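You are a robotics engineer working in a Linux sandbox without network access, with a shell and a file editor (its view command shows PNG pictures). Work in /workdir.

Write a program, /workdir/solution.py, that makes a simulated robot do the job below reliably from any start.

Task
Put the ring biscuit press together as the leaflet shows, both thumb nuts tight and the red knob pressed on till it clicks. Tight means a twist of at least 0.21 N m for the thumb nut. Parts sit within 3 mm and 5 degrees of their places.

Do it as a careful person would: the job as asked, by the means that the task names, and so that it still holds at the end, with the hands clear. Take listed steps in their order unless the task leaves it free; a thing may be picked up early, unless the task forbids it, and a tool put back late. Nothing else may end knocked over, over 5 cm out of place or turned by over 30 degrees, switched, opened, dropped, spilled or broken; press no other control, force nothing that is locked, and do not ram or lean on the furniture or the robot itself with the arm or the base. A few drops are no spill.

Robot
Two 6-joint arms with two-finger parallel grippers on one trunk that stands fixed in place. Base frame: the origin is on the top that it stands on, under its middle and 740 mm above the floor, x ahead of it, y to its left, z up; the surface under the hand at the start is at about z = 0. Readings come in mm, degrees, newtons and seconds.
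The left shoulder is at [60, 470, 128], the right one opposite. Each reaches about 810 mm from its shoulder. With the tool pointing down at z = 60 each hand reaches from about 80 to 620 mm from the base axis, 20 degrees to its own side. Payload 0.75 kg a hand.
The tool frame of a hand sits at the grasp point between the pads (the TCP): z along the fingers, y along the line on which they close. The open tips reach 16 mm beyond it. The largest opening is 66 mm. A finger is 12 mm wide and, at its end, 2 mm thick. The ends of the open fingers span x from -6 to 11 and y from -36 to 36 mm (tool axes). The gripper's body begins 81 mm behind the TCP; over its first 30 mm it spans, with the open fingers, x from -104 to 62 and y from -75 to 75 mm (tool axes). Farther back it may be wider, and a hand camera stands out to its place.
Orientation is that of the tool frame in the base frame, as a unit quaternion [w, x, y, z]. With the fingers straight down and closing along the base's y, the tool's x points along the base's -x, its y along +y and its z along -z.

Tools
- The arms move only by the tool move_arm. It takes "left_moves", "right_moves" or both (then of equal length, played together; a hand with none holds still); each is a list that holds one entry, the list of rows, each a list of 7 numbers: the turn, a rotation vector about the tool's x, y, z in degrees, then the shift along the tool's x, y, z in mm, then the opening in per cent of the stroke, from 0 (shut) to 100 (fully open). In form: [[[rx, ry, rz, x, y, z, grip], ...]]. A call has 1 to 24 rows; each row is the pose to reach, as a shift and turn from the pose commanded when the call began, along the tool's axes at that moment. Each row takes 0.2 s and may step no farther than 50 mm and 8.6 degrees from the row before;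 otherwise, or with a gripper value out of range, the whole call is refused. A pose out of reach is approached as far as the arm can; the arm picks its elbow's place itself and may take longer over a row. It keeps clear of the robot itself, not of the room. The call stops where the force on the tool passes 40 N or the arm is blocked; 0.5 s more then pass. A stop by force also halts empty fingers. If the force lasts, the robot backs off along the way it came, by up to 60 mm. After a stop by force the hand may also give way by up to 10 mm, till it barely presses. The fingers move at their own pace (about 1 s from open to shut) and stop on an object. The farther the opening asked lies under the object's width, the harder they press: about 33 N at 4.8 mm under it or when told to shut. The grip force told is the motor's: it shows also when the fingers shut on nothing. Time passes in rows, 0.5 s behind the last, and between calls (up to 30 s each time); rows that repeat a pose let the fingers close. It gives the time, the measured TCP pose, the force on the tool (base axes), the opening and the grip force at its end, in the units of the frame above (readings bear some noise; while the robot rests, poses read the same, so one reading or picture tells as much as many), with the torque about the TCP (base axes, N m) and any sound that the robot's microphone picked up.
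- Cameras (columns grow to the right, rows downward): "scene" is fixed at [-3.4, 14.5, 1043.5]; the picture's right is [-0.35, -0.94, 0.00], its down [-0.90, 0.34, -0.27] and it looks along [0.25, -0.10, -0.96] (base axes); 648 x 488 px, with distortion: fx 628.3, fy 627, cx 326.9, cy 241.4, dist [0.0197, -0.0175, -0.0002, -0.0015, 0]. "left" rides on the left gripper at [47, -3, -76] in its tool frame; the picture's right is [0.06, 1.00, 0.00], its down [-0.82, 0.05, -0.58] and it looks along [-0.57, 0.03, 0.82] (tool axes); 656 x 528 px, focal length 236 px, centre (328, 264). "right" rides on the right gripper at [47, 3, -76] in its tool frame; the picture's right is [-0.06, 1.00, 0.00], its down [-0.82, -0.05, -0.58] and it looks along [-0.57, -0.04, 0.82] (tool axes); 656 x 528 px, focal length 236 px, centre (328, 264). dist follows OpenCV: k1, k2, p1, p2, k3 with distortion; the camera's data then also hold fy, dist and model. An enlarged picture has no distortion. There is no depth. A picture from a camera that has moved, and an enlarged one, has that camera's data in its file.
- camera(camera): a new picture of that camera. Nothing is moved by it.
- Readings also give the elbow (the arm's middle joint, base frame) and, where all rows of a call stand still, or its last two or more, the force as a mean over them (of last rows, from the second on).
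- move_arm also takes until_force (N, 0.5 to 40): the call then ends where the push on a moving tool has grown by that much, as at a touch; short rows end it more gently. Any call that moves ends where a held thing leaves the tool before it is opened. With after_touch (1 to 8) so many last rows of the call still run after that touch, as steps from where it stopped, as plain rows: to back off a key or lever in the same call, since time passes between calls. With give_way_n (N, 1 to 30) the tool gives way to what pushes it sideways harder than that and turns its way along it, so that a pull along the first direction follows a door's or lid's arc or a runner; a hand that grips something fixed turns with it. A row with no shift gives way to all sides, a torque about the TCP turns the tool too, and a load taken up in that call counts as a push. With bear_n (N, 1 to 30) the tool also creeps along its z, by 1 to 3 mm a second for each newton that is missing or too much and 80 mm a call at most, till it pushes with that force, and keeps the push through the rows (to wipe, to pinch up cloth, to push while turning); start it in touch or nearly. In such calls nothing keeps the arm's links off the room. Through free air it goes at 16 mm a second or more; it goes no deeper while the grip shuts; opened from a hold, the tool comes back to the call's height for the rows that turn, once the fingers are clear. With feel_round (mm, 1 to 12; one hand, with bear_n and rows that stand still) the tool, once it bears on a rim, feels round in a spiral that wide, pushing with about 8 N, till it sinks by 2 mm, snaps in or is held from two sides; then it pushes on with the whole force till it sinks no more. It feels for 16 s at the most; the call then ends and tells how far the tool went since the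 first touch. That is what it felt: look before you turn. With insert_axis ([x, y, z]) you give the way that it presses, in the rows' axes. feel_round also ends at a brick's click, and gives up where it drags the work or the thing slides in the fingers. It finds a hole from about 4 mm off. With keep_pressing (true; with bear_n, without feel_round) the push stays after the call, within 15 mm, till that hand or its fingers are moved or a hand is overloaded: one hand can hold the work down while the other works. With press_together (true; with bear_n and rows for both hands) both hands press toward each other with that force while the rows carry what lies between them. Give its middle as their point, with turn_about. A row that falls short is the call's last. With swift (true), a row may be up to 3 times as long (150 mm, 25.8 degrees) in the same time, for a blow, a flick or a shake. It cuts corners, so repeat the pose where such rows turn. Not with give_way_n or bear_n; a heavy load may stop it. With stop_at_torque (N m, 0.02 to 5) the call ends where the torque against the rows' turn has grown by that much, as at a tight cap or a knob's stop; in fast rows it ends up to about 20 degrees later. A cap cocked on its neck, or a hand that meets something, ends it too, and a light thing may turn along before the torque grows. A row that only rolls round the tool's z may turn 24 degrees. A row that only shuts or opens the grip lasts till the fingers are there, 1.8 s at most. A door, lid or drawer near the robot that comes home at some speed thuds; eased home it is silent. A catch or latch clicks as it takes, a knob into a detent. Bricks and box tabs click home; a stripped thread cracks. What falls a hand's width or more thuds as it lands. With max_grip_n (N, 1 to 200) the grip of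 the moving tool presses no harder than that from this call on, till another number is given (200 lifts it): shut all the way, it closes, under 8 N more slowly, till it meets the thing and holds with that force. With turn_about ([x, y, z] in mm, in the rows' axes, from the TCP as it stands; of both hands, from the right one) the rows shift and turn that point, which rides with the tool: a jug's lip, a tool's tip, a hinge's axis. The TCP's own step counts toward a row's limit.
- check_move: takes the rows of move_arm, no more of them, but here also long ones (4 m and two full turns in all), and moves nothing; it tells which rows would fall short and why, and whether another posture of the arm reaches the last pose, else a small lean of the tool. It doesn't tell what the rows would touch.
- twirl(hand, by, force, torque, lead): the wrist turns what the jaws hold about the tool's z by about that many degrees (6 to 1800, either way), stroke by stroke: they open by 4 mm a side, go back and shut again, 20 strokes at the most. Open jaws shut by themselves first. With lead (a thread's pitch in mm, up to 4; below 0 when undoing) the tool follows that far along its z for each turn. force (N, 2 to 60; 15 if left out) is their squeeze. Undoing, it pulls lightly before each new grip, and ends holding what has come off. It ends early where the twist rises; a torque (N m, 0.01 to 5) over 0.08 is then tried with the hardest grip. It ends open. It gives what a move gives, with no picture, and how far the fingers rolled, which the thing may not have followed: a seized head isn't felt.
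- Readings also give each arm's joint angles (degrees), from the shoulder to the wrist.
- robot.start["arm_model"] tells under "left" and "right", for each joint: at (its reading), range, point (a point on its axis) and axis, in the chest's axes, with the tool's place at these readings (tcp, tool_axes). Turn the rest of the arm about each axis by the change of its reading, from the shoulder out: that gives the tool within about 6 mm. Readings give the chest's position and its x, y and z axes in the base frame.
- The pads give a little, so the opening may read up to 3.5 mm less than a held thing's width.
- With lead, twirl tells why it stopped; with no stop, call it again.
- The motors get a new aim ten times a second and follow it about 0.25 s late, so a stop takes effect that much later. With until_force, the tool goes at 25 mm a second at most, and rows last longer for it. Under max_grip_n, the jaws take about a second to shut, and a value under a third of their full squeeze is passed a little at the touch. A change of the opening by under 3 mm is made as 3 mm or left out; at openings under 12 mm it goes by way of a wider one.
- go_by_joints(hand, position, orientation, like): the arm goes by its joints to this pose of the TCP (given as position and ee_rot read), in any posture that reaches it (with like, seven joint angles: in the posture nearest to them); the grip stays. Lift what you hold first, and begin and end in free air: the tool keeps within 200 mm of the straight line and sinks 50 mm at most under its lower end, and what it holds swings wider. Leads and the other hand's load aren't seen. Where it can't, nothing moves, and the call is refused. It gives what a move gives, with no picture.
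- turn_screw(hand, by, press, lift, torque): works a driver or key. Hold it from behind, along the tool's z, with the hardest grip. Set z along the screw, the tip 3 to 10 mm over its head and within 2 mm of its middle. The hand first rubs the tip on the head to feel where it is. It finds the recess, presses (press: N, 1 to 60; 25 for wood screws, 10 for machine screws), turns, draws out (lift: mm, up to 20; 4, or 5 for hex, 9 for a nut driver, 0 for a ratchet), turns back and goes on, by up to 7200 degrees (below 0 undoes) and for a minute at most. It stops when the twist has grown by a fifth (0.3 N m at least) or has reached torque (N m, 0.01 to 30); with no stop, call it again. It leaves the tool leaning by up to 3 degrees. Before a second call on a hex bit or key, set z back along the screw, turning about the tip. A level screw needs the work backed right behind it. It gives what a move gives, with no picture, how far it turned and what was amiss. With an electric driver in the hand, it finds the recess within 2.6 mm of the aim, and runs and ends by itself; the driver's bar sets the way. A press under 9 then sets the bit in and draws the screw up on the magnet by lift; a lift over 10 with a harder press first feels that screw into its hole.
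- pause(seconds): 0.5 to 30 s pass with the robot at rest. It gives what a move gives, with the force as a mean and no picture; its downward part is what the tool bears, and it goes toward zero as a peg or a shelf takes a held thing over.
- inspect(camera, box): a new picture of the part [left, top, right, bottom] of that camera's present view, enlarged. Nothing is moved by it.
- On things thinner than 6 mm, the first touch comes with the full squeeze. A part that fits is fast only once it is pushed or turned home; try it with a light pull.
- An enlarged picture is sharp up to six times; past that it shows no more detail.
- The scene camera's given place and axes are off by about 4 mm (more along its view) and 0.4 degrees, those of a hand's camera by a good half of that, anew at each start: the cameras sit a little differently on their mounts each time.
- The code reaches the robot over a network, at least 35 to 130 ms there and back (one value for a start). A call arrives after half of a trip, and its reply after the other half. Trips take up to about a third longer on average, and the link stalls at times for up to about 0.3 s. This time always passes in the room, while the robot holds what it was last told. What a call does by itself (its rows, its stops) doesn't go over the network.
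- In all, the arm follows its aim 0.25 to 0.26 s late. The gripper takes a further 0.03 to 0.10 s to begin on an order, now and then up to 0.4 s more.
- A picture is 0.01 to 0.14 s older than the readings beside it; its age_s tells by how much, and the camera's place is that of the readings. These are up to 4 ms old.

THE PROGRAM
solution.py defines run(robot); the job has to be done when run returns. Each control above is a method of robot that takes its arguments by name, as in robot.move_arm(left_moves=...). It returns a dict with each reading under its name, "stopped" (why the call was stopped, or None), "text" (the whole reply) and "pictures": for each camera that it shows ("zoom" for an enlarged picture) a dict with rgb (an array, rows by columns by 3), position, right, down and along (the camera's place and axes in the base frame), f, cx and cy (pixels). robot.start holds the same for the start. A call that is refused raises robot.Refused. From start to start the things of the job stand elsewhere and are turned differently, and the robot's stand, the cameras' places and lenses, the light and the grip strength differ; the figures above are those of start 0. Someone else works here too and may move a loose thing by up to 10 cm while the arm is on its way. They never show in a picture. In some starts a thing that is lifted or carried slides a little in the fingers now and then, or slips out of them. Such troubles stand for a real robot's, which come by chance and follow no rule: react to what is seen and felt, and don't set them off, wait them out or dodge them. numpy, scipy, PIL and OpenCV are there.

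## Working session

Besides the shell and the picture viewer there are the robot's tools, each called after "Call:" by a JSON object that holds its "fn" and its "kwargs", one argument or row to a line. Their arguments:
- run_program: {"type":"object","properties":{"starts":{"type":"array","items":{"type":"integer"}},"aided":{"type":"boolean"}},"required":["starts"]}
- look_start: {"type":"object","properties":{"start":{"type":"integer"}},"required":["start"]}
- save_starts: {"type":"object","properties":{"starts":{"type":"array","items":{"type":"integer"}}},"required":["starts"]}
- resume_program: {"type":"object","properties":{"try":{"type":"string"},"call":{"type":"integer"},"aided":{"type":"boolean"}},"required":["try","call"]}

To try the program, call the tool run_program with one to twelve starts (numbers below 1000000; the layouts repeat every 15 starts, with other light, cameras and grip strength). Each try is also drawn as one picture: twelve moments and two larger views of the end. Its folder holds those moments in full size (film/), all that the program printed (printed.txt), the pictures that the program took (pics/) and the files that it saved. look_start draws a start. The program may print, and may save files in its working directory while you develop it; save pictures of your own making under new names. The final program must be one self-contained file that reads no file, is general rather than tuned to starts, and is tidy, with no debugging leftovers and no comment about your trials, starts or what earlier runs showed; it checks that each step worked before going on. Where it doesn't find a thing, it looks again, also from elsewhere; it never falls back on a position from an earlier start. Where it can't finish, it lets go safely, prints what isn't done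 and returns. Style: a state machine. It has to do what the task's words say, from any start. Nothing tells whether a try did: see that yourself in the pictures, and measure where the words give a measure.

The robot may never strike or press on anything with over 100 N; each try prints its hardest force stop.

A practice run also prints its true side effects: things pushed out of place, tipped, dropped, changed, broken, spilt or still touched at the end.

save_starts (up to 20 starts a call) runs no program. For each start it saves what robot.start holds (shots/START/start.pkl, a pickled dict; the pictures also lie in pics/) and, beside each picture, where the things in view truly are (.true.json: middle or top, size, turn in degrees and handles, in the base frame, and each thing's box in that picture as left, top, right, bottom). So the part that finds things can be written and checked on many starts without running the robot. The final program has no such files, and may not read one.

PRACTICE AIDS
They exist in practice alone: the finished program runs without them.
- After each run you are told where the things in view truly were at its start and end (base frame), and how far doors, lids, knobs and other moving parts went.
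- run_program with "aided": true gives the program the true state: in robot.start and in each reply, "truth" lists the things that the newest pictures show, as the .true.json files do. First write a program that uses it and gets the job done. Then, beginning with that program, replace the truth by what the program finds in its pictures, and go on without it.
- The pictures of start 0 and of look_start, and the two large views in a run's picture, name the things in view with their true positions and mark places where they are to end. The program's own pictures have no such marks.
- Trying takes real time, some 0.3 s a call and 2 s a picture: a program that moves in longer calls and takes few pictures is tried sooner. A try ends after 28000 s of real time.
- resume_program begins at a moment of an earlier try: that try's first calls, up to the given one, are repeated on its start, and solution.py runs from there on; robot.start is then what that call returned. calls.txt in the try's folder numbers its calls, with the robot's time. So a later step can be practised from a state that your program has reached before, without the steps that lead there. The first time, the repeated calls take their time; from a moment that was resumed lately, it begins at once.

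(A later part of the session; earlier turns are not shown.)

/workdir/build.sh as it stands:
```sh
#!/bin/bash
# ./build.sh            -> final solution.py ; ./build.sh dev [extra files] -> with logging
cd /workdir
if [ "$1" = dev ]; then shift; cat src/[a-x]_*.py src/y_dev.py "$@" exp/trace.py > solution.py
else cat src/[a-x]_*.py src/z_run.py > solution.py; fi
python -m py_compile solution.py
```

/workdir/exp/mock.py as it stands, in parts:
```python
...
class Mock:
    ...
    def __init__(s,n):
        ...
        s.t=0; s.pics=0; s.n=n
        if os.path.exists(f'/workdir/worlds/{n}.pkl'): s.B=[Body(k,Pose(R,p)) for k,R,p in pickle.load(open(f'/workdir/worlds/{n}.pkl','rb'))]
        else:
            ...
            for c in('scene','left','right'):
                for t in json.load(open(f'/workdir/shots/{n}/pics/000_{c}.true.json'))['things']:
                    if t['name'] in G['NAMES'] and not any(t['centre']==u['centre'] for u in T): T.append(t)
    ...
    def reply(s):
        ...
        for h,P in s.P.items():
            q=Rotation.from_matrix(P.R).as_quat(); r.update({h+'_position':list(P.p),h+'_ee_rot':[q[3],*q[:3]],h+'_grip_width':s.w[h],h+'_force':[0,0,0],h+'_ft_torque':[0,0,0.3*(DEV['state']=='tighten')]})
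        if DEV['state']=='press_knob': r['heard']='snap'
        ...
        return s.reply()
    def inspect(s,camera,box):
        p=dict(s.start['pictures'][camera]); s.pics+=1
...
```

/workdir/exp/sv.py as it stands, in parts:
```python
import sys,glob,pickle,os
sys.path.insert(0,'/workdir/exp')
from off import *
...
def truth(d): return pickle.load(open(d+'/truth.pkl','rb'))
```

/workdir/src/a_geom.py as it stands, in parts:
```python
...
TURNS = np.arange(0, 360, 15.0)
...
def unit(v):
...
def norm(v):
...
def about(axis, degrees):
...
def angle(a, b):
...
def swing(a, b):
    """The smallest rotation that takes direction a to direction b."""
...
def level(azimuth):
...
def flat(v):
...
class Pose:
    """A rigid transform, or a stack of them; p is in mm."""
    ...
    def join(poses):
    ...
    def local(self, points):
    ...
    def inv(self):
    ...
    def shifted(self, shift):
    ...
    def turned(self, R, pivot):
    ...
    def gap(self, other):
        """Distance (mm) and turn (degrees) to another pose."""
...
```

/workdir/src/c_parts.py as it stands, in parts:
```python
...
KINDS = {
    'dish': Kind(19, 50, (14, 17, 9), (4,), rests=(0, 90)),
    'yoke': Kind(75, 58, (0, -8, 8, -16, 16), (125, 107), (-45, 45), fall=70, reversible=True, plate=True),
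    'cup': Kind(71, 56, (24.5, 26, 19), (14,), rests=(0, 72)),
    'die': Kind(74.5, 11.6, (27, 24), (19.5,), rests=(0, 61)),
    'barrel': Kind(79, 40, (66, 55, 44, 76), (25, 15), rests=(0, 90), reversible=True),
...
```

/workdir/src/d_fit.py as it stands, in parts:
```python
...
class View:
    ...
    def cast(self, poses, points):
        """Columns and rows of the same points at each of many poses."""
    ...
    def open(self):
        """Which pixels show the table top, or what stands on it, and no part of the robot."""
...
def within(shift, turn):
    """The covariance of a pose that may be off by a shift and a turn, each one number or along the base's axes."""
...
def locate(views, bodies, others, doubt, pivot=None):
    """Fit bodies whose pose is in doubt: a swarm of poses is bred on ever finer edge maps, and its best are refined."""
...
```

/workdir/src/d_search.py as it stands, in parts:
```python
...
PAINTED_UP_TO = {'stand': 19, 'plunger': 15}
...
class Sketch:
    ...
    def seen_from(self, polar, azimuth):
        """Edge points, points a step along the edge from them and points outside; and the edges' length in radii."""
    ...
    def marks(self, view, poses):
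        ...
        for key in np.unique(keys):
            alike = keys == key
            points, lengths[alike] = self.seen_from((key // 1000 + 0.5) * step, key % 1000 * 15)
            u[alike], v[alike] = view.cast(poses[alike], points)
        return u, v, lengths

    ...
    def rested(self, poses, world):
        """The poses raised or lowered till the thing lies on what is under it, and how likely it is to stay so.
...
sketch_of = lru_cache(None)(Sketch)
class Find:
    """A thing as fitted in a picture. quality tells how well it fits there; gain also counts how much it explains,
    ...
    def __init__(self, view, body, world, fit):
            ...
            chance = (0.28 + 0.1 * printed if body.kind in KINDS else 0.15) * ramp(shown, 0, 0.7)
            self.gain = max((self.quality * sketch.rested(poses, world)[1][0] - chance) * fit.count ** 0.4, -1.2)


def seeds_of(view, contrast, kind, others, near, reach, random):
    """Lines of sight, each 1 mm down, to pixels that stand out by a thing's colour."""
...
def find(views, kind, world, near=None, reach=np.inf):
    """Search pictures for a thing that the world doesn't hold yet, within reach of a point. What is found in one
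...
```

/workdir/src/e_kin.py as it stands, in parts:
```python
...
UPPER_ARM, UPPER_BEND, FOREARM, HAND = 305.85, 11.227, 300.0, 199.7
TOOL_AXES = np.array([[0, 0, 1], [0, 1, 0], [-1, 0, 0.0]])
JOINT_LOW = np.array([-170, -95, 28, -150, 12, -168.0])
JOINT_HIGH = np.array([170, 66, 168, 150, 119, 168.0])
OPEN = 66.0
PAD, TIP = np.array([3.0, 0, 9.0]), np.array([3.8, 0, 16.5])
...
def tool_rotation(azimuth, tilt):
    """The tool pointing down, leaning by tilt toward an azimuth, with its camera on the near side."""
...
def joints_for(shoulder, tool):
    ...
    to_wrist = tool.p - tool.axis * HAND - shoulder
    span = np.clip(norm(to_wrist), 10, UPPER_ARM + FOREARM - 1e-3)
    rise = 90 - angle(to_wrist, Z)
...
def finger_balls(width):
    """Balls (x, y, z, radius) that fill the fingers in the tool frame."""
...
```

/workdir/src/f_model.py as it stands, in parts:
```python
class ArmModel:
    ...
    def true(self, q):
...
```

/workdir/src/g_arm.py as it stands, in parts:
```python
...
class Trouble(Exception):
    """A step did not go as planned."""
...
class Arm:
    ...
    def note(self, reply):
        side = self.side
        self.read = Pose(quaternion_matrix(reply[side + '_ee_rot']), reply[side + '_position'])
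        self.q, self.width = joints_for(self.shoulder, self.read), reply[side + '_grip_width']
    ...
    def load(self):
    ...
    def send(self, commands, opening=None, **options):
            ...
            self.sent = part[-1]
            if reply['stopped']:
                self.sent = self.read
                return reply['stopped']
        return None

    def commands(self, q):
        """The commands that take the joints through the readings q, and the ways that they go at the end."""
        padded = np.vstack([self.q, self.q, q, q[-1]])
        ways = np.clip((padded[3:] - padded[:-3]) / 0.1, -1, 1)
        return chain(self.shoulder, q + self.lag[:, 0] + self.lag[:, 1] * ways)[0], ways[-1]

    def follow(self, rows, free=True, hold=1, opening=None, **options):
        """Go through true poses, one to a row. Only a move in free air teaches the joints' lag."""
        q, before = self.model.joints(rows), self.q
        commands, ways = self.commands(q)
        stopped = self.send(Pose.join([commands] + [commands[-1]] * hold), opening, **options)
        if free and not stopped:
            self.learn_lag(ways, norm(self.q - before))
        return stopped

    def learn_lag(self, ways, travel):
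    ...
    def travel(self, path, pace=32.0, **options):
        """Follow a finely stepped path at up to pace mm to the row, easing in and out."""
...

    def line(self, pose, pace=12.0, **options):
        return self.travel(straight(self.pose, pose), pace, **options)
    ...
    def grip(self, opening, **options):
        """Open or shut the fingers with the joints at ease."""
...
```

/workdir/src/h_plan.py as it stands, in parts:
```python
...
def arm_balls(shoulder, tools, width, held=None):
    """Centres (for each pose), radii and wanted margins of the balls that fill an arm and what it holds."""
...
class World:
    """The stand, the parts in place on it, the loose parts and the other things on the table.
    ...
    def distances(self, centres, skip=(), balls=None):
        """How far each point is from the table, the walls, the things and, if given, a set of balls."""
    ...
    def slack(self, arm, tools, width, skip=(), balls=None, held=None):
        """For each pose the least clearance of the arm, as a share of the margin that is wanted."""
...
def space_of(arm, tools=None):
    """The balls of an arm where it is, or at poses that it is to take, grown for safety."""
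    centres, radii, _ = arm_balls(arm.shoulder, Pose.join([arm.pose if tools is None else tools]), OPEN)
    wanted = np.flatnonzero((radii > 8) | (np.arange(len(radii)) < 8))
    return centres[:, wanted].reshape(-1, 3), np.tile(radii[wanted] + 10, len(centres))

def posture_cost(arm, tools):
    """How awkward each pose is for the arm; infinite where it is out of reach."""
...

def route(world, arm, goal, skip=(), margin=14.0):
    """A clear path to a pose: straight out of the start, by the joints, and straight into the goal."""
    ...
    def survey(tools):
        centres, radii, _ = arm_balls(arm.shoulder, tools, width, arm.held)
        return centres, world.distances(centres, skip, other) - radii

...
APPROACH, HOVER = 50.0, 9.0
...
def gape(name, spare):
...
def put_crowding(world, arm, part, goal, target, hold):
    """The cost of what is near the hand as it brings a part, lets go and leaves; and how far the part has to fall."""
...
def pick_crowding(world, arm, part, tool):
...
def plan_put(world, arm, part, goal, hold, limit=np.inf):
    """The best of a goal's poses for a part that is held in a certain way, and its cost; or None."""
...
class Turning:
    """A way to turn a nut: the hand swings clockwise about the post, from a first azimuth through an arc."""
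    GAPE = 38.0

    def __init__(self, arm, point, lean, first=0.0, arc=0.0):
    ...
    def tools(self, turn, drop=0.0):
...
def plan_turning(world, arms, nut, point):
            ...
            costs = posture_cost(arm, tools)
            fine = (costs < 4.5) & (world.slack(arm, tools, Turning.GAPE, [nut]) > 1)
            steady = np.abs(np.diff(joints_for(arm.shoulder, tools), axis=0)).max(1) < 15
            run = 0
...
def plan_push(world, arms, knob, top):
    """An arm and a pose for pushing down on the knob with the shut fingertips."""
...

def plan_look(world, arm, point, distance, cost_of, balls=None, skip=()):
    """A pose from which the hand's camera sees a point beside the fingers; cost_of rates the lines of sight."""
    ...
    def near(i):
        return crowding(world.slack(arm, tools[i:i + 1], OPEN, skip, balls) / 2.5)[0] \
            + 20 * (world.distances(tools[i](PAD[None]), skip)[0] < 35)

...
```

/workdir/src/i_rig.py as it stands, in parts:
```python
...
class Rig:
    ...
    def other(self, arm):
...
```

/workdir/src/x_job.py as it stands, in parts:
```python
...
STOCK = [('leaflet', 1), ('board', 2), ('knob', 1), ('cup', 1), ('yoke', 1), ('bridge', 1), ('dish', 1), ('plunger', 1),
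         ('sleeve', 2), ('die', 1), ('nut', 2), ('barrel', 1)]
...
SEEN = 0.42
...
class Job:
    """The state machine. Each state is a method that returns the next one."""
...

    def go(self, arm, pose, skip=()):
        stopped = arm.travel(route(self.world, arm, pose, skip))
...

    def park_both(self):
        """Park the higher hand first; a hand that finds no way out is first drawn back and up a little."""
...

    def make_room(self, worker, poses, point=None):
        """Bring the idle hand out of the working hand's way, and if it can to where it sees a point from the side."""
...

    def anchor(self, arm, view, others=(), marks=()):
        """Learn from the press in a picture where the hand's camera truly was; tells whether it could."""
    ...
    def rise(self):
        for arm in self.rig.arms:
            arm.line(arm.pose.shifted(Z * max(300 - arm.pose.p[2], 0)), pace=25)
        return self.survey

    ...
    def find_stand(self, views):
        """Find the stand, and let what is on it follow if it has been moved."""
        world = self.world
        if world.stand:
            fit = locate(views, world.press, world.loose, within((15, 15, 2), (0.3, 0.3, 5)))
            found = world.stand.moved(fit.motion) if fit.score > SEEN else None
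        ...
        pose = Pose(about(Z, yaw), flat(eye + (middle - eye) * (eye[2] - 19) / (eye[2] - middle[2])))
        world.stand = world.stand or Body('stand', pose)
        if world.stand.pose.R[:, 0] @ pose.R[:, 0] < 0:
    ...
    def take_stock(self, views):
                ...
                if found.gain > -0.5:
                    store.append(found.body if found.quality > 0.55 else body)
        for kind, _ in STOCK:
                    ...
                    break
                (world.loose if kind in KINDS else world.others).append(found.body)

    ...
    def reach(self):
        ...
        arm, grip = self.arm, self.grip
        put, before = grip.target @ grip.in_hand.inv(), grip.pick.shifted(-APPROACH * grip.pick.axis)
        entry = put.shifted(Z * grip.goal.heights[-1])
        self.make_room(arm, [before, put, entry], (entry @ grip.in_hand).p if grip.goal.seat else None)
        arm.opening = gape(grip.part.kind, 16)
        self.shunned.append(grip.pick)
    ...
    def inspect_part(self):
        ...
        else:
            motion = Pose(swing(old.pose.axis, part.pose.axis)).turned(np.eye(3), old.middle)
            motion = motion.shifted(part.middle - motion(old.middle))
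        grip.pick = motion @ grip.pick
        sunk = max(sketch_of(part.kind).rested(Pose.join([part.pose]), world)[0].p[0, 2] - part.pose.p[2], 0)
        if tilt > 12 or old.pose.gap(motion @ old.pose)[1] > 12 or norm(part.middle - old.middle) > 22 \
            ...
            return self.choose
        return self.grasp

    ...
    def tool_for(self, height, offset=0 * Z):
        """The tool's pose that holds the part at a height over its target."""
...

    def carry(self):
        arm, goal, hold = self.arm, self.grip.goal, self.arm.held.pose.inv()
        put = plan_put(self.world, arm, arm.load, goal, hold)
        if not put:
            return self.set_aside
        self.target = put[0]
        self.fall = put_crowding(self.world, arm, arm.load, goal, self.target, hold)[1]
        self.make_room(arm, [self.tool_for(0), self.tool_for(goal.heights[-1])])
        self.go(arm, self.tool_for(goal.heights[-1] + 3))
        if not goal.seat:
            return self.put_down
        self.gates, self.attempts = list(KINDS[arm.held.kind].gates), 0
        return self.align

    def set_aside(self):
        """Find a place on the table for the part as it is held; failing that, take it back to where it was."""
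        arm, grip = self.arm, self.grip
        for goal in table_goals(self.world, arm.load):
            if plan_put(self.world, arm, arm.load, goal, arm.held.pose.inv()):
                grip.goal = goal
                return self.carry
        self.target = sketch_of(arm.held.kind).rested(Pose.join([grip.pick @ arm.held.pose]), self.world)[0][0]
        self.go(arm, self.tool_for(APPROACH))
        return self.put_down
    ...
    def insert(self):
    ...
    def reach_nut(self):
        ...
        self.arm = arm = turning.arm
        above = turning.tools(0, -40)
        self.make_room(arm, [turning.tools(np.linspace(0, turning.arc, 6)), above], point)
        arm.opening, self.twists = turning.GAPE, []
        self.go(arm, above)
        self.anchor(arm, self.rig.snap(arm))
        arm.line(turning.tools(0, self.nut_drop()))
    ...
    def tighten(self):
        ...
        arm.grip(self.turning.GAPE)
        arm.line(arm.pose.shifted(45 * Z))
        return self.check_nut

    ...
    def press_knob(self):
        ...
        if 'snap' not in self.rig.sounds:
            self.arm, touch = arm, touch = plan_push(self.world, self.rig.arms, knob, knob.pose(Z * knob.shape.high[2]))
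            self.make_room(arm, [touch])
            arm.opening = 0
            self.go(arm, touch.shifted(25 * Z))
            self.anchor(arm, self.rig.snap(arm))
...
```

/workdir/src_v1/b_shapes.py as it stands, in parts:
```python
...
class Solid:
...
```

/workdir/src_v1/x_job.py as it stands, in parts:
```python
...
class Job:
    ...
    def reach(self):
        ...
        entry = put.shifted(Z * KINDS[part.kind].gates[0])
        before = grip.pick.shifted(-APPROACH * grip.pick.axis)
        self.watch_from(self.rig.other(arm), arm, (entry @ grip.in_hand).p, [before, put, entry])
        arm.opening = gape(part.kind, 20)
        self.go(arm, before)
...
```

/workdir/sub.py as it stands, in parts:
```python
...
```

```bash
cd /workdir && cat > /tmp/p1.py <<'EOF'
import sys; sys.path.insert(0,'/workdir')
from sub import *
sub('src/e_kin.py',"JOINT_LOW = np.array([-170, -95, 28,","JOINT_LOW = np.array([-170, -95, 34,")
sub('src/e_kin.py',"UPPER_ARM + FOREARM - 1e-3)","UPPER_ARM + FOREARM - 2.5)")
# re-sync after a pose that was not reached
sub('src/g_arm.py','''        side = self.side
        self.read = Pose(''','''        side, self.reply = self.side, reply
        self.read = Pose(''')
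sub('src/g_arm.py','''            if reply['stopped']:
                self.sent = self.read
                return reply['stopped']
        return None
''','''            if reply['stopped']:
                self.sent = self.read
                return reply['stopped']
            if 'out of reach' in reply['text']:
                return self.give_up_aim()
        return None

    def give_up_aim(self):
        """Make the pose that the arm has got to the commanded one."""
        position, orientation, like = (self.reply[self.side + name] for name in ('_position', '_ee_rot', '_joint angles'))
        self.sent = self.read
        with suppress(Trouble):
            self.rig.call('go_by_joints', hand=self.side, position=position, orientation=orientation, like=like)
        return 'it fell short of its aim'
''')
sub('src/g_arm.py','''        if free and not stopped:
            self.learn_lag''','''        if free and not stopped:
            if norm(self.pose.p - rows.p[-1]) > 30:
                return self.give_up_aim()
            self.learn_lag''')
# turning
sub('src/h_plan.py','''    GAPE = 38.0
''','''    GAPE, RISE = 38.0, 25.0
''')
sub('src/h_plan.py','''            fine = (costs < 4.5) & (world.slack(arm, tools, Turning.GAPE, [nut]) > 1)
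''','''            fine = (costs < 4.5) & np.isfinite(posture_cost(arm, tools.shifted(Turning.RISE * Z)))
            fine &= world.slack(arm, tools, Turning.GAPE, [nut]) > 1
''')
sub('src/h_plan.py','''    centres, radii, _ = arm_balls(arm.shoulder, Pose.join([arm.pose if tools is None else tools]), OPEN)
    wanted = np.flatnonzero((radii > 8) | (np.arange(len(radii)) < 8))
''','''    centres, radii, _ = arm_balls(arm.shoulder, Pose.join([arm.pose if tools is None else tools]), OPEN, arm.held)
    index = np.arange(len(radii))
    wanted = np.flatnonzero((radii > 8) | (index < 8) | (index >= len(finger_balls(OPEN))) & (index % 3 == 0))
''')
sub('src/h_plan.py',"def route(world, arm, goal, skip=(), margin=14.0):","def route(world, arm, goal, margin=14.0):")
sub('src/h_plan.py',"world.distances(centres, skip, other) - radii","world.distances(centres, balls=other) - radii")
sub('src/h_plan.py',"cost_of, balls=None, skip=()):","cost_of, balls):")
sub('src/h_plan.py',"OPEN, skip, balls) / 2.5)","OPEN, balls=balls) / 2.5)")
sub('src/h_plan.py',"(PAD[None]), skip)[0] < 35)","(PAD[None]))[0] < 35)")
# grounded finds
sub('src/d_search.py','''def seeds_of(''','''    def grounded(self, world):
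        """The body slid along the line of sight: a part till it is not sunk, another thing till it stands level."""
        body, sight = self.body, self.view.camera.p - self.body.middle
        if body.kind in KINDS:
            return body.at(body.pose.shifted(sight / sight[2] * sunk(body, world)))
        pivot = body.pose(Z * PAINTED_UP_TO.get(body.kind, body.centre[2]))
        pose = body.pose.turned(swing(body.pose.axis, Z), pivot)
        return body.at(pose.shifted(-sight / sight[2] * pose.p[2]))


def sunk(part, world):
    """How far a part seems to lie in what is under it."""
    return max(sketch_of(part.kind).rested(Pose.join([part.pose]), world)[0].p[0, 2] - part.pose.p[2], 0)


def seeds_of(''')
sub('src/d_search.py','''fit.count ** 0.4, -1.2)


    def grounded''','''fit.count ** 0.4, -1.2)

    def grounded''')
sub('src/d_search.py','''            alike = keys == key
            points, lengths[alike] = self.seen_from((key // 1000 + 0.5) * step, key % 1000 * 15)
            u[alike], v[alike] = view.cast(poses[alike], points)''','''            group = keys == key
            points, lengths[group] = self.seen_from((key // 1000 + 0.5) * step, key % 1000 * 15)
            u[group], v[group] = view.cast(poses[group], points)''')
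J='src/x_job.py'
between(J,"    def go(self","    def park_both",'''    def go(self, arm, pose):
        """Move a hand by a clear way; if there is none, the other hand makes way first."""
        try:
            path = route(self.world, arm, pose)
        except Trouble:
            self.park(self.rig.other(arm))
            path = route(self.world, arm, pose)
        arm.drive(path)

    def park(self, arm):
        side = np.sign(arm.shoulder[1])
        pose = Pose(tool_rotation(-80 * side, 20), (290, 420 * side, 300))
        if max(arm.pose.gap(pose)) > 25:
            arm.drive(route(self.world, arm, pose))

''')
sub('src/g_arm.py','''    def line(self''','''    def drive(self, path):
        """Travel through free air, where nothing is to stop the arm or to leave its hand."""
        stopped = self.travel(path)
        if stopped or (self.held and not self.holding):
            raise Trouble('the %s arm: %s' % (self.side, stopped or 'what it held is gone'))

    def line(self''')
between(J,"    def make_room(","    def anchor(",'''    def is_clear(self, arm, busy):
        return self.world.slack(arm, Pose.join([arm.pose]), OPEN, balls=busy)[0] > 2

    def make_room(self, poses):
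        """Park the idle hand if it is where the working hand is to go."""
        idle = self.rig.other(self.arm)
        if not self.is_clear(idle, space_of(self.arm, Pose.join(poses))):
            self.park(idle)

    def watch(self, point, poses):
        """Bring the idle hand to where it sees a point from the side, clear of poses that the working hand takes."""
        idle, tool = self.rig.other(self.arm), self.arm.pose
        busy, ahead = space_of(self.arm, Pose.join([tool, *poses])), unit(flat(tool.axis - 0.3 * tool.R[:, 0]))

        def cost_of(sights):
            return 4 * (unit(flat(sights)) @ ahead) ** 2 + ((angle(sights, -Z) - 65) / 20) ** 2

        camera = self.rig.camera(idle)
        across, down, depth = camera.local(point)
        in_view = 0 < depth < 400 and -0.9 < down / depth < -0.2 and abs(across / depth) < 0.6
        if not (in_view and cost_of(point - camera.p) < 1.5 and self.is_clear(idle, busy)):
            with suppress(Trouble):
                idle.drive(route(self.world, idle, plan_look(self.world, idle, point, 270, cost_of, busy)))

''')
between(J,"        if world.stand:\n            fit = locate(views, world.press","        world.stand = world.stand or",'''        found = None
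        if world.stand:
            fit = locate(views, world.press, world.loose, within((15, 15, 2), (0.3, 0.3, 5)))
            found = Find(views[0], world.stand, World(), fit) if fit.score > SEEN else None
        if not found:
            found = find(views, 'stand', World())
            if not found or found.quality < 0.3:
                return False
        pose = found.grounded(world).pose
''')
sub(J,"        world = self.world\n        found = None\n","        world, found = self.world, None\n")
sub(J,"store.append(found.body if found.quality > 0.55 else body)","store.append(found.grounded(world) if found.quality > 0.55 else body)")
sub(J,"else world.others).append(found.body)","else world.others).append(found.grounded(world))")
between(J,"        put, before = grip.target","        arm.opening = gape(grip.part.kind, 16)",'''        before = grip.pick.shifted(-APPROACH * grip.pick.axis)
        self.make_room([before, grip.pick])
''')
sub(J,'''            motion = Pose(swing(old.pose.axis, part.pose.axis)).turned(np.eye(3), old.middle)
            motion = motion.shifted(part.middle - motion(old.middle))
''','''            motion = Pose().turned(swing(old.pose.axis, part.pose.axis), old.middle).shifted(part.middle - old.middle)
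''')
between(J,"        sunk = max(sketch_of","        return self.grasp",'''        rise = sunk(part, world) * Z
        if tilt > 12 or old.pose.gap(motion @ old.pose)[1] > 12 or norm(part.middle - old.middle) > 22 \\
                or not np.isfinite(pick_crowding(world, arm, part, grip.pick.shifted(rise + Z))):
            part.pose = part.pose.shifted(rise)
            return self.choose
''')
between(J,"    def carry(self):","    def set_aside(",'''    def carry(self):
        """Bring the part over its place. If it is held lower than planned, it may be let go a little early."""
        arm, goal = self.arm, self.grip.goal
        for early in (0, 3):
            hold = arm.held.pose.inv().shifted(early * Z)
            put = plan_put(self.world, arm, arm.load, goal, hold)
            if put:
                break
        else:
            return self.set_aside
        self.target = put[0]
        self.fall = put_crowding(self.world, arm, arm.load, goal, self.target, hold)[1]
        lowest, highest = self.tool_for(self.fall), self.tool_for(goal.heights[-1] + 3)
        way = [lowest, highest, lowest.shifted(-45 * lowest.axis)]
        self.make_room(way)
        self.go(arm, highest)
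        if not goal.seat:
            return self.put_down
        self.watch(arm.load.pose.p, way)
        self.gates, self.attempts = list(KINDS[arm.held.kind].gates), 0
        return self.align

''')
sub(J,'''        above = turning.tools(0, -40)
        self.make_room(arm, [turning.tools(np.linspace(0, turning.arc, 6)), above], point)
        arm.opening, self.twists = turning.GAPE, []
        self.go(arm, above)
''','''        above, swings = turning.tools(0, -turning.RISE), turning.tools(np.linspace(0, turning.arc, 6))
        self.make_room([above, swings])
        arm.opening, self.twists = turning.GAPE, []
        self.go(arm, above)
        self.watch(point, [swings])
''')
sub(J,"        arm.line(arm.pose.shifted(45 * Z))\n        return self.check_nut","        arm.line(self.turning.tools(turn, -self.turning.RISE))\n        return self.check_nut")
sub(J,'''            self.arm, touch = arm, touch = plan_push(self.world, self.rig.arms, knob, knob.pose(Z * knob.shape.high[2]))
            self.make_room(arm, [touch])
''','''            arm, touch = plan_push(self.world, self.rig.arms, knob, knob.pose(Z * knob.shape.high[2]))
            self.arm = arm
            self.make_room([touch])
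''')
EOF
python /tmp/p1.py && ./build.sh dev && grep -n "def find_stand" -A22 src/x_job.py && cat exp/trace.py && cat exp/sv.py
```

```text
139:    def find_stand(self, views):
140-        """Find the stand, and let what is on it follow if it has been moved."""
141-        world, found = self.world, None
142-        if world.stand:
143-            fit = locate(views, world.press, world.loose, within((15, 15, 2), (0.3, 0.3, 5)))
144-            found = Find(views[0], world.stand, World(), fit) if fit.score > SEEN else None
145-        if not found:
146-            found = find(views, 'stand', World())
147-            if not found or found.quality < 0.3:
148-                return False
149-        pose = found.grounded(world).pose
150-        world.stand = world.stand or Body('stand', pose)
151-        if world.stand.pose.R[:, 0] @ pose.R[:, 0] < 0:
152-            pose = pose @ Pose(about(Z, 180))
153-        if max(world.stand.pose.gap(pose)) > 3:
154-            motion = pose @ world.stand.pose.inv()
155-            for body in world.press:
156-                body.pose = motion @ body.pose
157-        return True
158-
159-    def look_at(self, arm, point):
160-        """Look down on a place from well above it."""
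161-        pose = plan_look(self.world, arm, point, 360, lambda sights: ((angle(sights, -Z) - 25) / 20) ** 2,
CHECKPOINTS = ('choose', 'carry', 'reach_nut', 'press_knob', 'tighten', 'recover', 'survey', 'align')
for _n in 'rise survey search choose tick_off reach inspect_part grasp lift check_hold carry set_aside put_down align insert verify reach_nut spin tighten check_nut press_knob recover finish'.split(): traced(_n)
def run(robot):
    DEV['robot'] = robot
    try:
        if 'RESUME' in globals():
            job = Loader(open(RESUME, 'rb')).load(); DEV['calls'] = int(os.path.basename(RESUME).split('_')[1])
            job.rise = getattr(job, globals().get('RESUME_AT') or os.path.basename(RESUME)[:-4].split('_', 2)[2])
        else: job = Job(robot)
        job.run()
    except Exception:
        log(traceback.format_exc()); print(traceback.format_exc()[-600:])
    log('END cpu %.0f' % time.process_time())
import sys,glob,pickle,os
sys.path.insert(0,'/workdir/exp')
from off import *
DIRS=sorted(glob.glob('/workdir/runs/017_start*')+glob.glob('/workdir/runs/018_start*'))
def loadview(d,name):
    p=pickle.load(open(d+'/'+name+'.pkl','rb'))
    v=View(cv2.imdecode(p['jpg'],1),Pose(p['R'],p['p']),p['f'],p['c'],valid=cv2.imdecode(p['valid'],0))
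    v.screens=[Body('finger',Pose(s[0],s[1]),Hull(s[2])) if len(s)==3 else Balls(*s) for s in p['screens']]
    v.screens.append(Balls(np.array(list(SHOULDERS.values())),np.array([95.,95.])))
    v.screens+=[b for b in FIXTURES if b.distance(v.camera.p)>60]
    return v
def truth(d): return pickle.load(open(d+'/truth.pkl','rb'))
```

```bash
cd /workdir && export OMP_NUM_THREADS=1 OPENBLAS_NUM_THREADS=1 && python - <<'EOF'
import pickle,glob
T=pickle.load(open('runs/018_start28/truth.pkl','rb'))
for k,v in T.items():
    print(k,[{a:b for a,b in t.items() if a not in('box','name')} for t in v[:1]])
EOF
ls shots | head -50; ls runs/018_start28 runs/017_start15
```

```text
stand [{'centre': [358.0, 72.0, 100.0], 'size': [190.0, 110.0, 200.0], 'yaw': 161.0, 'tilt': 0, 'foot_top_z': [0.0, 200.0]}]
dish [{'centre': [153.0, -101.0, 9.0], 'size': [50.0, 50.0, 18.0], 'yaw': 39.0, 'tilt': 0, 'foot_top_z': [0.0, 18.0]}]
yoke [{'centre': [239.0, 416.0, 13.0], 'size': [156.0, 58.0, 10.0], 'yaw': -81.0, 'tilt': 0, 'foot_top_z': [8.0, 18.0]}]
cup [{'centre': [247.0, -190.0, 20.0], 'size': [56.0, 56.0, 23.0], 'yaw': -90.0, 'tilt': 0, 'foot_top_z': [8.0, 31.0]}]
die [{'centre': [240.0, -315.0, 15.0], 'size': [40.0, 40.0, 30.0], 'yaw': 45.0, 'tilt': 0, 'foot_top_z': [0.0, 30.0]}]
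barrel [{'centre': [465.0, -71.0, 42.0], 'size': [40.0, 40.0, 88.0], 'yaw': -149.0, 'tilt': 52, 'foot_top_z': [-3.0, 88.0]}]
plunger [{'centre': [408.0, -180.0, 72.0], 'size': [34.0, 34.0, 128.0], 'yaw': -108.0, 'tilt': 0, 'foot_top_z': [8.0, 136.0]}]
sleeve [{'centre': [379.0, 394.0, 51.0], 'size': [18.0, 18.0, 85.0], 'yaw': -91.0, 'tilt': 0, 'foot_top_z': [8.0, 93.0]}]
bridge [{'centre': [322.0, 308.0, 14.0], 'size': [156.0, 30.0, 12.0], 'yaw': -87.0, 'tilt': 0, 'foot_top_z': [8.0, 20.0]}]
nut [{'centre': [233.0, 223.0, 16.0], 'size': [28.0, 28.0, 16.0], 'yaw': 51.0, 'tilt': 0, 'foot_top_z': [8.0, 24.0]}]
knob [{'centre': [411.0, -284.0, 24.0], 'size': [42.0, 42.0, 32.0], 'yaw': 70.0, 'tilt': 0, 'foot_top_z': [8.0, 40.0]}]
None [{'centre': [320.0, -477.0, 22.0], 'corners': [[248.0, -409.0, 1.0], [286.0, -573.0, 11.0], [371.0, -566.0, 1.0], [421.0, -378.0, 4.0]], 'top_z': 71.0, 'own_corners': [[342.0, -392.0, 1.0], [265.0, -500.0, 1.0], [273.0, -562.0, 15.0], [410.0, -421.0, 1.0]], 'lies_open': 0.23}]
board [{'centre': [303.0, 320.0, 14.0], 'size': [220.0, 220.0, 28.0], 'yaw': -91.0, 'tilt': 0, 'foot_top_z': [0.0, 28.0]}]
leaflet [{'centre': [578.0, 70.0, 133.0], 'size': [420.0, 193.0, 265.0], 'yaw': -90.0, 'tilt': 0, 'foot_top_z': [0.0, 265.0]}]
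0
1
10
11
12
13
14
2
3
4
5
6
7
8
9
runs/017_start15:
calls.txt
ctl.pkl
f002_survey_stand.jpg
f002_survey_stand.pkl
f004_survey_stand.jpg
f004_survey_stand.pkl
f006_survey_stand.jpg
f006_survey_stand.pkl
f008_survey_stand.jpg
f008_survey_stand.pkl
film
film.png
left_a.jpg
left_a.pkl
left_b.jpg
left_b.pkl
log.txt
model.pkl
moves.txt
pics
printed.txt
right_a.jpg
right_a.pkl
right_b.jpg
right_b.pkl
scene.jpg
scene.pkl
solution.py
truth.pkl

runs/018_start28:
calls.txt
ctl.pkl
f002_survey_stand.jpg
f002_survey_stand.pkl
f004_survey_stand.jpg
f004_survey_stand.pkl
film
film.png
left_b.jpg
left_b.pkl
log.txt
model.pkl
moves.txt
pics
printed.txt
right_b.jpg
right_b.pkl
scene.jpg
scene.pkl
solution.py
truth.pkl
```

```bash
cd /workdir && export OMP_NUM_THREADS=1 OPENBLAS_NUM_THREADS=1 && mkdir -p worlds_det && cp worlds/*.pkl worlds_det/ && cat > exp/mkworlds.py <<'EOF'
import sys; sys.path.insert(0,'/workdir/exp')
from ck import *
import json
for n in range(15):
    T=[]
    for d in glob.glob('/workdir/runs/01[78]_start%d'%(n+15)):
        if os.path.exists(d+'/truth.pkl'):
            T=[t for k,v in pickle.load(open(d+'/truth.pkl','rb')).items() if k for t in v]
    for c in('scene','left','right'):
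        T+=[t for t in json.load(open(f'/workdir/shots/{n}/pics/000_{c}.true.json'))['things'] if t['name'] in NAMES]
    U=[]
    for t in T:
        if not any(NAMES[u['name']]==NAMES[t['name']] and norm(np.subtract(u['centre'],t['centre']))<15 for u in U): U.append(t)
    det=[Body(k,Pose(R,p)) for k,R,p in pickle.load(open(f'/workdir/worlds_det/{n}.pkl','rb'))] if os.path.exists(f'/workdir/worlds_det/{n}.pkl') else []
    B=[truth_body(t) for t in U]; notes=[]
    for b,t in zip(B,U):
        tl=t.get('tilt',0)
        if b.kind not in KINDS or tl<2: continue
        rev=KINDS[b.kind].reversible
        m=[d for d in det if d.kind==b.kind and norm(flat(d.middle-t['centre']))<27 and (abs(angle(d.pose.axis,Z)-tl)<12 or rev and abs(180-angle(d.pose.axis,Z)-tl)<12)]
        if m: R=m[0].pose.R
        elif tl>170: R=about(Y,tl)
        else:
            opts=[about(Z,a)@about(Y,tl)@about(Z,-a)@b.pose.R for a in TURNS]
            def pen(R):
                c=b.at(Pose(R,t['centre']-R@b.centre)); pts=c.pose(sketch_of(b.kind).rims)
                ds=[o.distance(pts).min() for o in B if o is not b]
                return sum(max(-d,0) for d in ds)+(0.3*min(abs(o.distance(pts).min()) for o in B if o.kind=='leaflet') if 30<tl<60 and any(o.kind=='leaflet' for o in B) and b.kind in('barrel','plunger') else 0)
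            R=min(opts,key=pen); notes.append('guess %s %d'%(b.kind,tl))
        b.pose=Pose(R,t['centre']-R@b.centre)
    miss=[k for k,c in STOCK if sum(b.kind==k for b in B)!=c]
    print(n,notes,'missing',miss,[ (b.kind,t['tilt']) for b,t in zip(B,U) if t.get('tilt',0)>3])
    pickle.dump([(b.kind,b.pose.R,b.pose.p) for b in B],open(f'/workdir/worlds/{n}.pkl','wb'))
EOF
python exp/mkworlds.py
```

```text
0 [] missing [] [('plunger', 84)]
1 [] missing ['leaflet'] [('yoke', 8), ('plunger', 56)]
2 [] missing [] [('knob', 180)]
3 [] missing [] [('barrel', 90), ('nut', 11), ('knob', 66)]
4 ['guess barrel 88', 'guess knob 19'] missing [] [('barrel', 88), ('nut', 46), ('nut', 38), ('knob', 19)]
5 [] missing [] [('knob', 98)]
6 ['guess yoke 5'] missing [] [('yoke', 5), ('bridge', 5)]
7 [] missing [] []
8 [] missing [] [('yoke', 5), ('plunger', 96), ('bridge', 5), ('nut', 37)]
9 [] missing [] [('barrel', 90), ('nut', 44)]
10 [] missing [] [('die', 21), ('plunger', 96), ('nut', 90)]
11 [] missing [] [('die', 19), ('bridge', 5), ('nut', 41), ('nut', 10)]
12 ['guess yoke 7', 'guess nut 50'] missing [] [('yoke', 7), ('nut', 50)]
13 ['guess barrel 52'] missing [] [('barrel', 52)]
14 ['guess knob 98'] missing [] [('knob', 98)]
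```

```bash
cd /workdir && export OMP_NUM_THREADS=1 OPENBLAS_NUM_THREADS=1 && (MOCKD=a timeout 560 python exp/mock.py 0 1 2 3 4 5 6 > /tmp/ma.txt 2>&1 & MOCKD=b timeout 560 python exp/mock.py 8 9 10 11 12 13 14 7 > /tmp/mb.txt 2>&1; wait); cat /tmp/ma.txt /tmp/mb.txt; grep -h -E "START|TROUBLE|ASIDE|FAULT|set_aside" /tmp/mocka/log.txt /tmp/mockb/log.txt | cut -c1-170
```

```text
 = rows[-1]
  File "/workdir/solution.py", line 1133, in follow
    return self.give_up_aim()
           ~~~~~~~~~~~~~~~~^^
  File "/workdir/solution.py", line 1114, in give_up_aim
    position, orientation, like = (self.reply[self.side + name] for name in ('_position', '_ee_rot', '_joint angles'))
    ^^^^^^^^^^^^^^^^^^^^^^^^^^^
  File "/workdir/solution.py", line 1114, in <genexpr>
    position, orientation, like = (self.reply[self.side + name] for name in ('_position', '_ee_rot', '_joint angles'))
                                   ~~~~~~~~~~^^^^^^^^^^^^^^^^^^
KeyError: 'left_joint angles'

start 0 sim 2 pics 0 calls 1 cpu 0 done 0
A nut is tight: the twist was read as 0.30 N m.
A nut is tight: the twist was read as 0.30 N m.
The press is put together.
start 1 sim 617 pics 208 calls 472 cpu 88 done 12
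A nut is tight: the twist was read as 0.30 N m.
A nut is tight: the twist was read as 0.30 N m.
The press is put together.
start 2 sim 596 pics 107 calls 382 cpu 86 done 12
A nut is tight: the twist was read as 0.30 N m.
A nut is tight: the twist was read as 0.30 N m.
The press is put together.
start 3 sim 566 pics 105 calls 369 cpu 63 done 12
Trouble at the dish: no clear way for the right arm
Trouble at the dish: no clear way for the right arm
Trouble at the dish: no clear way for the right arm
Trouble at the dish: no clear way for the right arm
Trouble at the dish: no clear way for the right arm
A nut is tight: the twist was read as 0.30 N m.
A nut is tight: the twist was read as 0.30 N m.
The press is put together.
start 4 sim 656 pics 125 calls 426 cpu 181 done 12
A nut is tight: the twist was read as 0.30 N m.
A nut is tight: the twist was read as 0.30 N m.
The press is put together.
start 5 sim 565 pics 108 calls 371 cpu 73 done 12
A nut is tight: the twist was read as 0.30 N m.
A nut is tight: the twist was read as 0.30 N m.
The press is put together.
start 8 sim 584 pics 108 calls 384 cpu 70 done 12
A nut is tight: the twist was read as 0.30 N m.
A nut is tight: the twist was read as 0.30 N m.
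The press is put together.
start 9 sim 567 pics 105 calls 384 cpu 67 done 12
A nut is tight: the twist was read as 0.30 N m.
A nut is tight: the twist was read as 0.30 N m.
The press is put together.
start 10 sim 596 pics 109 calls 386 cpu 104 done 12
A nut is tight: the twist was read as 0.30 N m.
A nut is tight: the twist was read as 0.30 N m.
The press is put together.
start 11 sim 538 pics 108 calls 350 cpu 65 done 12
 = rows[-1]
  File "/workdir/solution.py", line 1133, in follow
    return self.give_up_aim()
           ~~~~~~~~~~~~~~~~^^
  File "/workdir/solution.py", line 1114, in give_up_aim
    position, orientation, like = (self.reply[self.side + name] for name in ('_position', '_ee_rot', '_joint angles'))
    ^^^^^^^^^^^^^^^^^^^^^^^^^^^
  File "/workdir/solution.py", line 1114, in <genexpr>
    position, orientation, like = (self.reply[self.side + name] for name in ('_position', '_ee_rot', '_joint angles'))
                                   ~~~~~~~~~~^^^^^^^^^^^^^^^^^^
KeyError: 'left_joint angles'

start 12 sim 2 pics 0 calls 1 cpu 0 done 0
A nut is tight: the twist was read as 0.30 N m.
A nut is tight: the twist was read as 0.30 N m.
The press is put together.
start 13 sim 537 pics 105 calls 364 cpu 63 done 12
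A nut is tight: the twist was read as 0.30 N m.
A nut is tight: the twist was read as 0.30 N m.
The press is put together.
start 14 sim 554 pics 108 calls 354 cpu 76 done 12
A nut is tight: the twist was read as 0.30 N m.
A nut is tight: the twist was read as 0.30 N m.
The press is put together.
start 7 sim 537 pics 108 calls 352 cpu 65 done 12
[0 0s 0] START 0
[1 2s 0] FAULT Traceback (most recent call last):
[0 2s 0] START 1
[0 617s 90] START 2
[335 513s 168]   plan knob [ 432. -234.   16.] tilt 176 right ASIDE tilt 95 cost 5.7 pad [ 0.  0. 19.] lean 128 pick q [  14.   42.   81.   42.   88. -138.] put q [18. 39
[0 596s 178] START 3
[0 566s 243] START 4
[27 20s 263] TROUBLE carry no clear way for the right arm
[27 20s 263] STATE set_aside ('dish', 0)
[42 35s 284] TROUBLE carry no clear way for the right arm
[42 35s 284] STATE set_aside ('dish', 0)
[57 51s 306] TROUBLE carry no clear way for the right arm
[57 51s 306] STATE set_aside ('dish', 0)
[72 69s 330] TROUBLE carry no clear way for the right arm
[72 69s 330] STATE set_aside ('dish', 0)
[87 88s 353] TROUBLE carry no clear way for the right arm
[87 88s 353] STATE set_aside ('dish', 0)
[0 656s 428] START 5
[0 565s 503] START 6
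[0 0s 0] START 8
[0 584s 72] START 9
[0 567s 139] START 10
[276 416s 228]   plan nut [398. 226.  14.] tilt 91 left ASIDE tilt 90 cost 1.6 pad [ 0.  0. 12.] lean 90 pick q [-35.  23.  99.  -1.  59. -35.] put q [-70.   5. 126.  -0.
[0 596s 245] START 11
[0 538s 311] START 12
[1 2s 311] FAULT Traceback (most recent call last):
[0 2s 311] START 13
[0 537s 375] START 14
[0 554s 452] START 7
```

```bash
cd /workdir && export OMP_NUM_THREADS=1 OPENBLAS_NUM_THREADS=1 && python - <<'EOF'
from sub import *
sub('src/x_job.py','''            arm.line(arm.pose.shifted(Z * max(300 - arm.pose.p[2], 0)), pace=25)
''','''            way = Z + unit(flat(arm.shoulder - arm.pose.p))
            arm.line(arm.pose.shifted(way * max(300 - arm.pose.p[2], 0)), pace=25)
''')
sub('exp/mock.py',"h+'_force':[0,0,0],","h+'_force':[0,0,0],h+'_joint angles':[0]*7,")
sub('exp/mock.py',"    def inspect(","    def go_by_joints(s,**kw): G['log']('GO_BY_JOINTS'); return s.reply()\n    def inspect(")
EOF
./build.sh dev; awk '/START 4/,/START 5/' /tmp/mocka/log.txt | grep -v "fit\|weigh" | head -48 | cut -c1-330; python - <<'EOF'
import pickle
for n in range(15):
    s=pickle.load(open(f'/workdir/shots/{n}/start.pkl','rb')); print(n,s['left_position'],s['right_position'])
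EOF
```

```text
[0 566s 243] START 4
[0 566s 243] STATE rise ('dish', 0)
[1 1s 243]    move l 1 to [393.71 469.91 291.03] err [0. 0. 0.] [ 0.  0. -0.] F [0 0 0] w 66.0
[2 2s 243]    move r 1 to [ 309.75 -331.86  294.42] err [ 0.  0. -0.] [ 0. -0.  0.] F [0 0 0] w 66.0
[2 2s 243] STATE survey ('dish', 0)
[3 6s 244]    move r 16 to [ 290.04 -419.74  290.52] err [-0. -0.  0.] [ 0. -0. -0.] F [0 0 0] w 66.0
[4 10s 245]    move l 16 to [290.04 419.74 290.52] err [ 0.  0. -0.] [-0. -0.  0.] F [0 0 0] w 66.0
[18 10s 245]   world: stand [257. -30. 100.] tilt 0; dish [ 193. -214.   17.] tilt 0; yoke [152. 243.  13.] tilt 0; cup [ 188. -294.   20.] tilt 0; die [ 184. -363.   23.] tilt 0; barrel [ 279. -470.   21.] tilt 88; plunger [ 350. -282.   72.] tilt 0; sleeve [328. 329.  51.] tilt 0; sleeve [331. 269.  51.] tilt 0; bridge [266. 2
[18 10s 245] STATE search ('dish', 0)
[18 10s 245] STATE choose ('dish', 0)
[18 10s 248]   plan dish [ 193. -214.   17.] tilt 0 right seat cost 2.4 pad [ 0.  0. 14.] lean 0 pick q [ 63.   1. 130.  -0.  49.   3.] put q [66. 31. 81. -0. 68.  6.] at [257. -30.  19.]
[18 10s 248] STATE reach ('dish', 0)
[19 13s 249]    move r 13 to [ 193. -214.   72.] err [-0.   -0.   -0.01] [-0. -0.  0.] F [0 0 0] w 66.0
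[19 13s 249] STATE inspect_part ('dish', 0)
[21 13s 249] STATE grasp ('dish', 0)
[22 15s 249]    move r 3 to [ 193. -214.   47.] err [ 0. -0. -0.] [ 0.  0. -0.] F [0 0 0] w 66.0
[23 16s 249]    move r 3 to [ 193. -214.   25.] err [ 0. -0. -0.] [ 0.  0. -0.] F [0 0 0] w 66.0
[24 17s 249]    move r 1 to [ 193. -214.   22.] err [ 0. -0. -0.] [ 0.  0. -0.] F [0 0 0] w 66.0
[25 18s 249] STATE lift ('dish', 0)
[26 20s 249]    move r 7 to [ 193.01 -214.     72.01] err [0.   0.01 0.02] [ 0. -0. -0.] F [0 0 0] w 50.0
[26 20s 249] STATE check_hold ('dish', 0)
[27 20s 249]   in hand: pad [ 0.01 -0.   14.01] axis [-0.  0. -1.]
[27 20s 249] STATE carry ('dish', 0)
[27 20s 263] TROUBLE carry no clear way for the right arm
[27 20s 263] STATE recover ('dish', 0)
[27 20s 263] STATE set_aside ('dish', 0)
[27 20s 263] STATE carry ('dish', 0)
[28 23s 264]    move r 8 to [  90.   -144.99   57.01] err [-0.    0.01 -0.01] [0. 0. 0.] F [0 0 0] w 50.0
[28 23s 264] STATE put_down ('dish', 0)
[30 24s 265]    move r 3 to [  90.   -144.99   21.01] err [ 0.   -0.01 -0.01] [-0.  0. -0.] F [0 0 0] w 50.0
[31 25s 265]    move r 3 to [  90.   -144.99   11.51] err [ 0. -0. -0.] [-0.  0. -0.] F [0 0 0] w 50.0
[33 28s 265]    move r 3 to [  90.01 -145.     56.51] err [0.   0.   0.02] [ 0.  0. -0.] F [0 0 0] w 58.0
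[33 28s 265] STATE choose ('dish', 0)
[33 28s 268]   plan dish [  90. -145.    9.] tilt 0 right seat cost 2.4 pad [ 0.  0. 14.] lean 0 pick q [ 85.   8. 122.   0.  50. -10.] put q [66. 31. 81. -0. 68.  6.] at [257. -30.  19.]
[33 28s 268] STATE reach ('dish', 0)
[34 29s 269]    move r 1 to [  90. -145.   64.] err [0. 0. 0.] [ 0.  0. -0.] F [0 0 0] w 66.0
[34 29s 269] STATE inspect_part ('dish', 0)
[36 29s 269] STATE grasp ('dish', 0)
[37 30s 269]    move r 3 to [  90. -145.   39.] err [ 0.   -0.01 -0.02] [-0.  0. -0.] F [0 0 0] w 66.0
[38 31s 269]    move r 3 to [  90. -145.   17.] err [ 0.   -0.   -0.01] [-0.  0. -0.] F [0 0 0] w 66.0
[39 32s 269]    move r 1 to [  90. -145.   14.] err [ 0. -0. -0.] [-0.  0. -0.] F [0 0 0] w 66.0
[40 33s 269] STATE lift ('dish', 0)
[41 35s 269]    move r 7 to [  90.01 -145.     64.01] err [0.   0.01 0.02] [ 0.  0. -0.] F [0 0 0] w 50.0
[41 35s 269] STATE check_hold ('dish', 0)
[42 35s 269]   in hand: pad [ 0.   -0.   14.01] axis [-0.  0. -1.]
[42 35s 269] STATE carry ('dish', 0)
[42 35s 284] TROUBLE carry no clear way for the right arm
[42 35s 284] STATE recover ('dish', 0)
0 [352.3, 41.7, 224.4] [351.3, -295.2, 258.8]
1 [396.6, 469.9, 290.4] [280.5, -360.3, 296.8]
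2 [346.1, 75.4, 225.2] [270.5, -229.1, 313.3]
3 [346.3, 73.8, 225.0] [356.2, -218.9, 227.1]
4 [396.8, 469.9, 298.7] [312.8, -331.8, 303.4]
5 [334.6, 117.2, 268.7] [318.5, -156.1, 254.0]
6 [313.8, 164.8, 263.1] [331.2, -125.7, 256.9]
7 [349.5, 58.2, 223.8] [357.5, -264.6, 226.0]
8 [350.9, 53.3, 225.0] [360.6, -213.0, 226.9]
9 [341.6, 95.7, 225.7] [299.4, -189.3, 283.6]
10 [321.4, 150.5, 263.0] [331.5, -125.3, 225.4]
11 [343.1, 89.1, 224.1] [314.0, -164.4, 250.2]
12 [351.1, 48.8, 223.5] [389.1, -342.2, 271.8]
13 [331.0, 126.5, 225.8] [311.6, -168.5, 249.5]
14 [289.6, 22.1, 223.5] [368.1, -266.0, 250.0]
```

```bash
cd /workdir && export OMP_NUM_THREADS=1 OPENBLAS_NUM_THREADS=1 && cat > /tmp/x1.py <<'EOF'
_carry=Job.carry
def carry(self):
    try: return _carry(self)
    except Trouble:
        arm=self.arm; top=self.tool_for(self.grip.goal.heights[-1]+3); w=self.world
        for h in range(0,200,15):
            t=top.shifted(h*Z); c,r,m=arm_balls(arm.shoulder,Pose.join([t]),50,arm.held); room=(w.distances(c)-r)[0]; i=np.argmin(room/m)
            print(h,'room %.1f m %.1f'%(room[i],m[i]),t.local(c[0,i]).round(),r[i],w.stand.pose.local(c[0,i]).round(), posture_cost(arm,t))
        os._exit(0)
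Job.carry=carry
EOF
MOCKX=/tmp/x1.py MOCKD=a python -u exp/mock.py 4
```

```text
0 room 9.2 m 8.0 [ -70.   10. -129.] 15.0 [-68.  28. 187.] 2.3047408093316785e-06
15 room 10.0 m 8.0 [ -70.   10. -129.] 15.0 [-68.  28. 202.] 2.304823159122072e-06
30 room 13.0 m 8.0 [ -29.   28. -102.] 5.0 [-42.  -8. 190.] 2.3049059223569476e-06
45 room 14.1 m 8.0 [ 52.  -0. -85.] 13.0 [ 42. -24. 188.] 2.3049893848083307e-06
60 room 15.0 m 8.0 [ 52.  -0. -85.] 13.0 [ 42. -24. 203.] 2.3050738975498267e-06
75 room 20.7 m 8.0 [ 52.  -0. -85.] 13.0 [ 42. -24. 218.] 2.3051598926762882e-06
90 room 19.2 m 6.6 [-17.  43. -54.] 13.0 [-39. -27. 202.] 2.3052479072968755e-06
105 room 24.0 m 6.6 [-17.  43. -54.] 13.0 [-39. -27. 217.] 2.305338620516606e-06
120 room 32.9 m 6.6 [-17.  43. -54.] 13.0 [-39. -27. 232.] 2.30543291189054e-06
135 room 44.4 m 6.6 [-17.  43. -54.] 13.0 [-39. -27. 247.] 2.3055319575392364e-06
150 room 57.2 m 6.6 [-17.  43. -54.] 13.0 [-39. -27. 262.] 2.3056373971506868e-06
165 room 103.8 m 12.0 [397. -41. -13.] 42.0 [ 362. -162.  236.] 0.019953686705231368
180 room 102.3 m 12.0 [396. -41.   4.] 42.0 [ 360. -161.  234.] 0.13524937998614095
195 room 100.2 m 12.0 [393. -40.  21.] 42.0 [ 358. -160.  232.] 0.4466126850908839
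```

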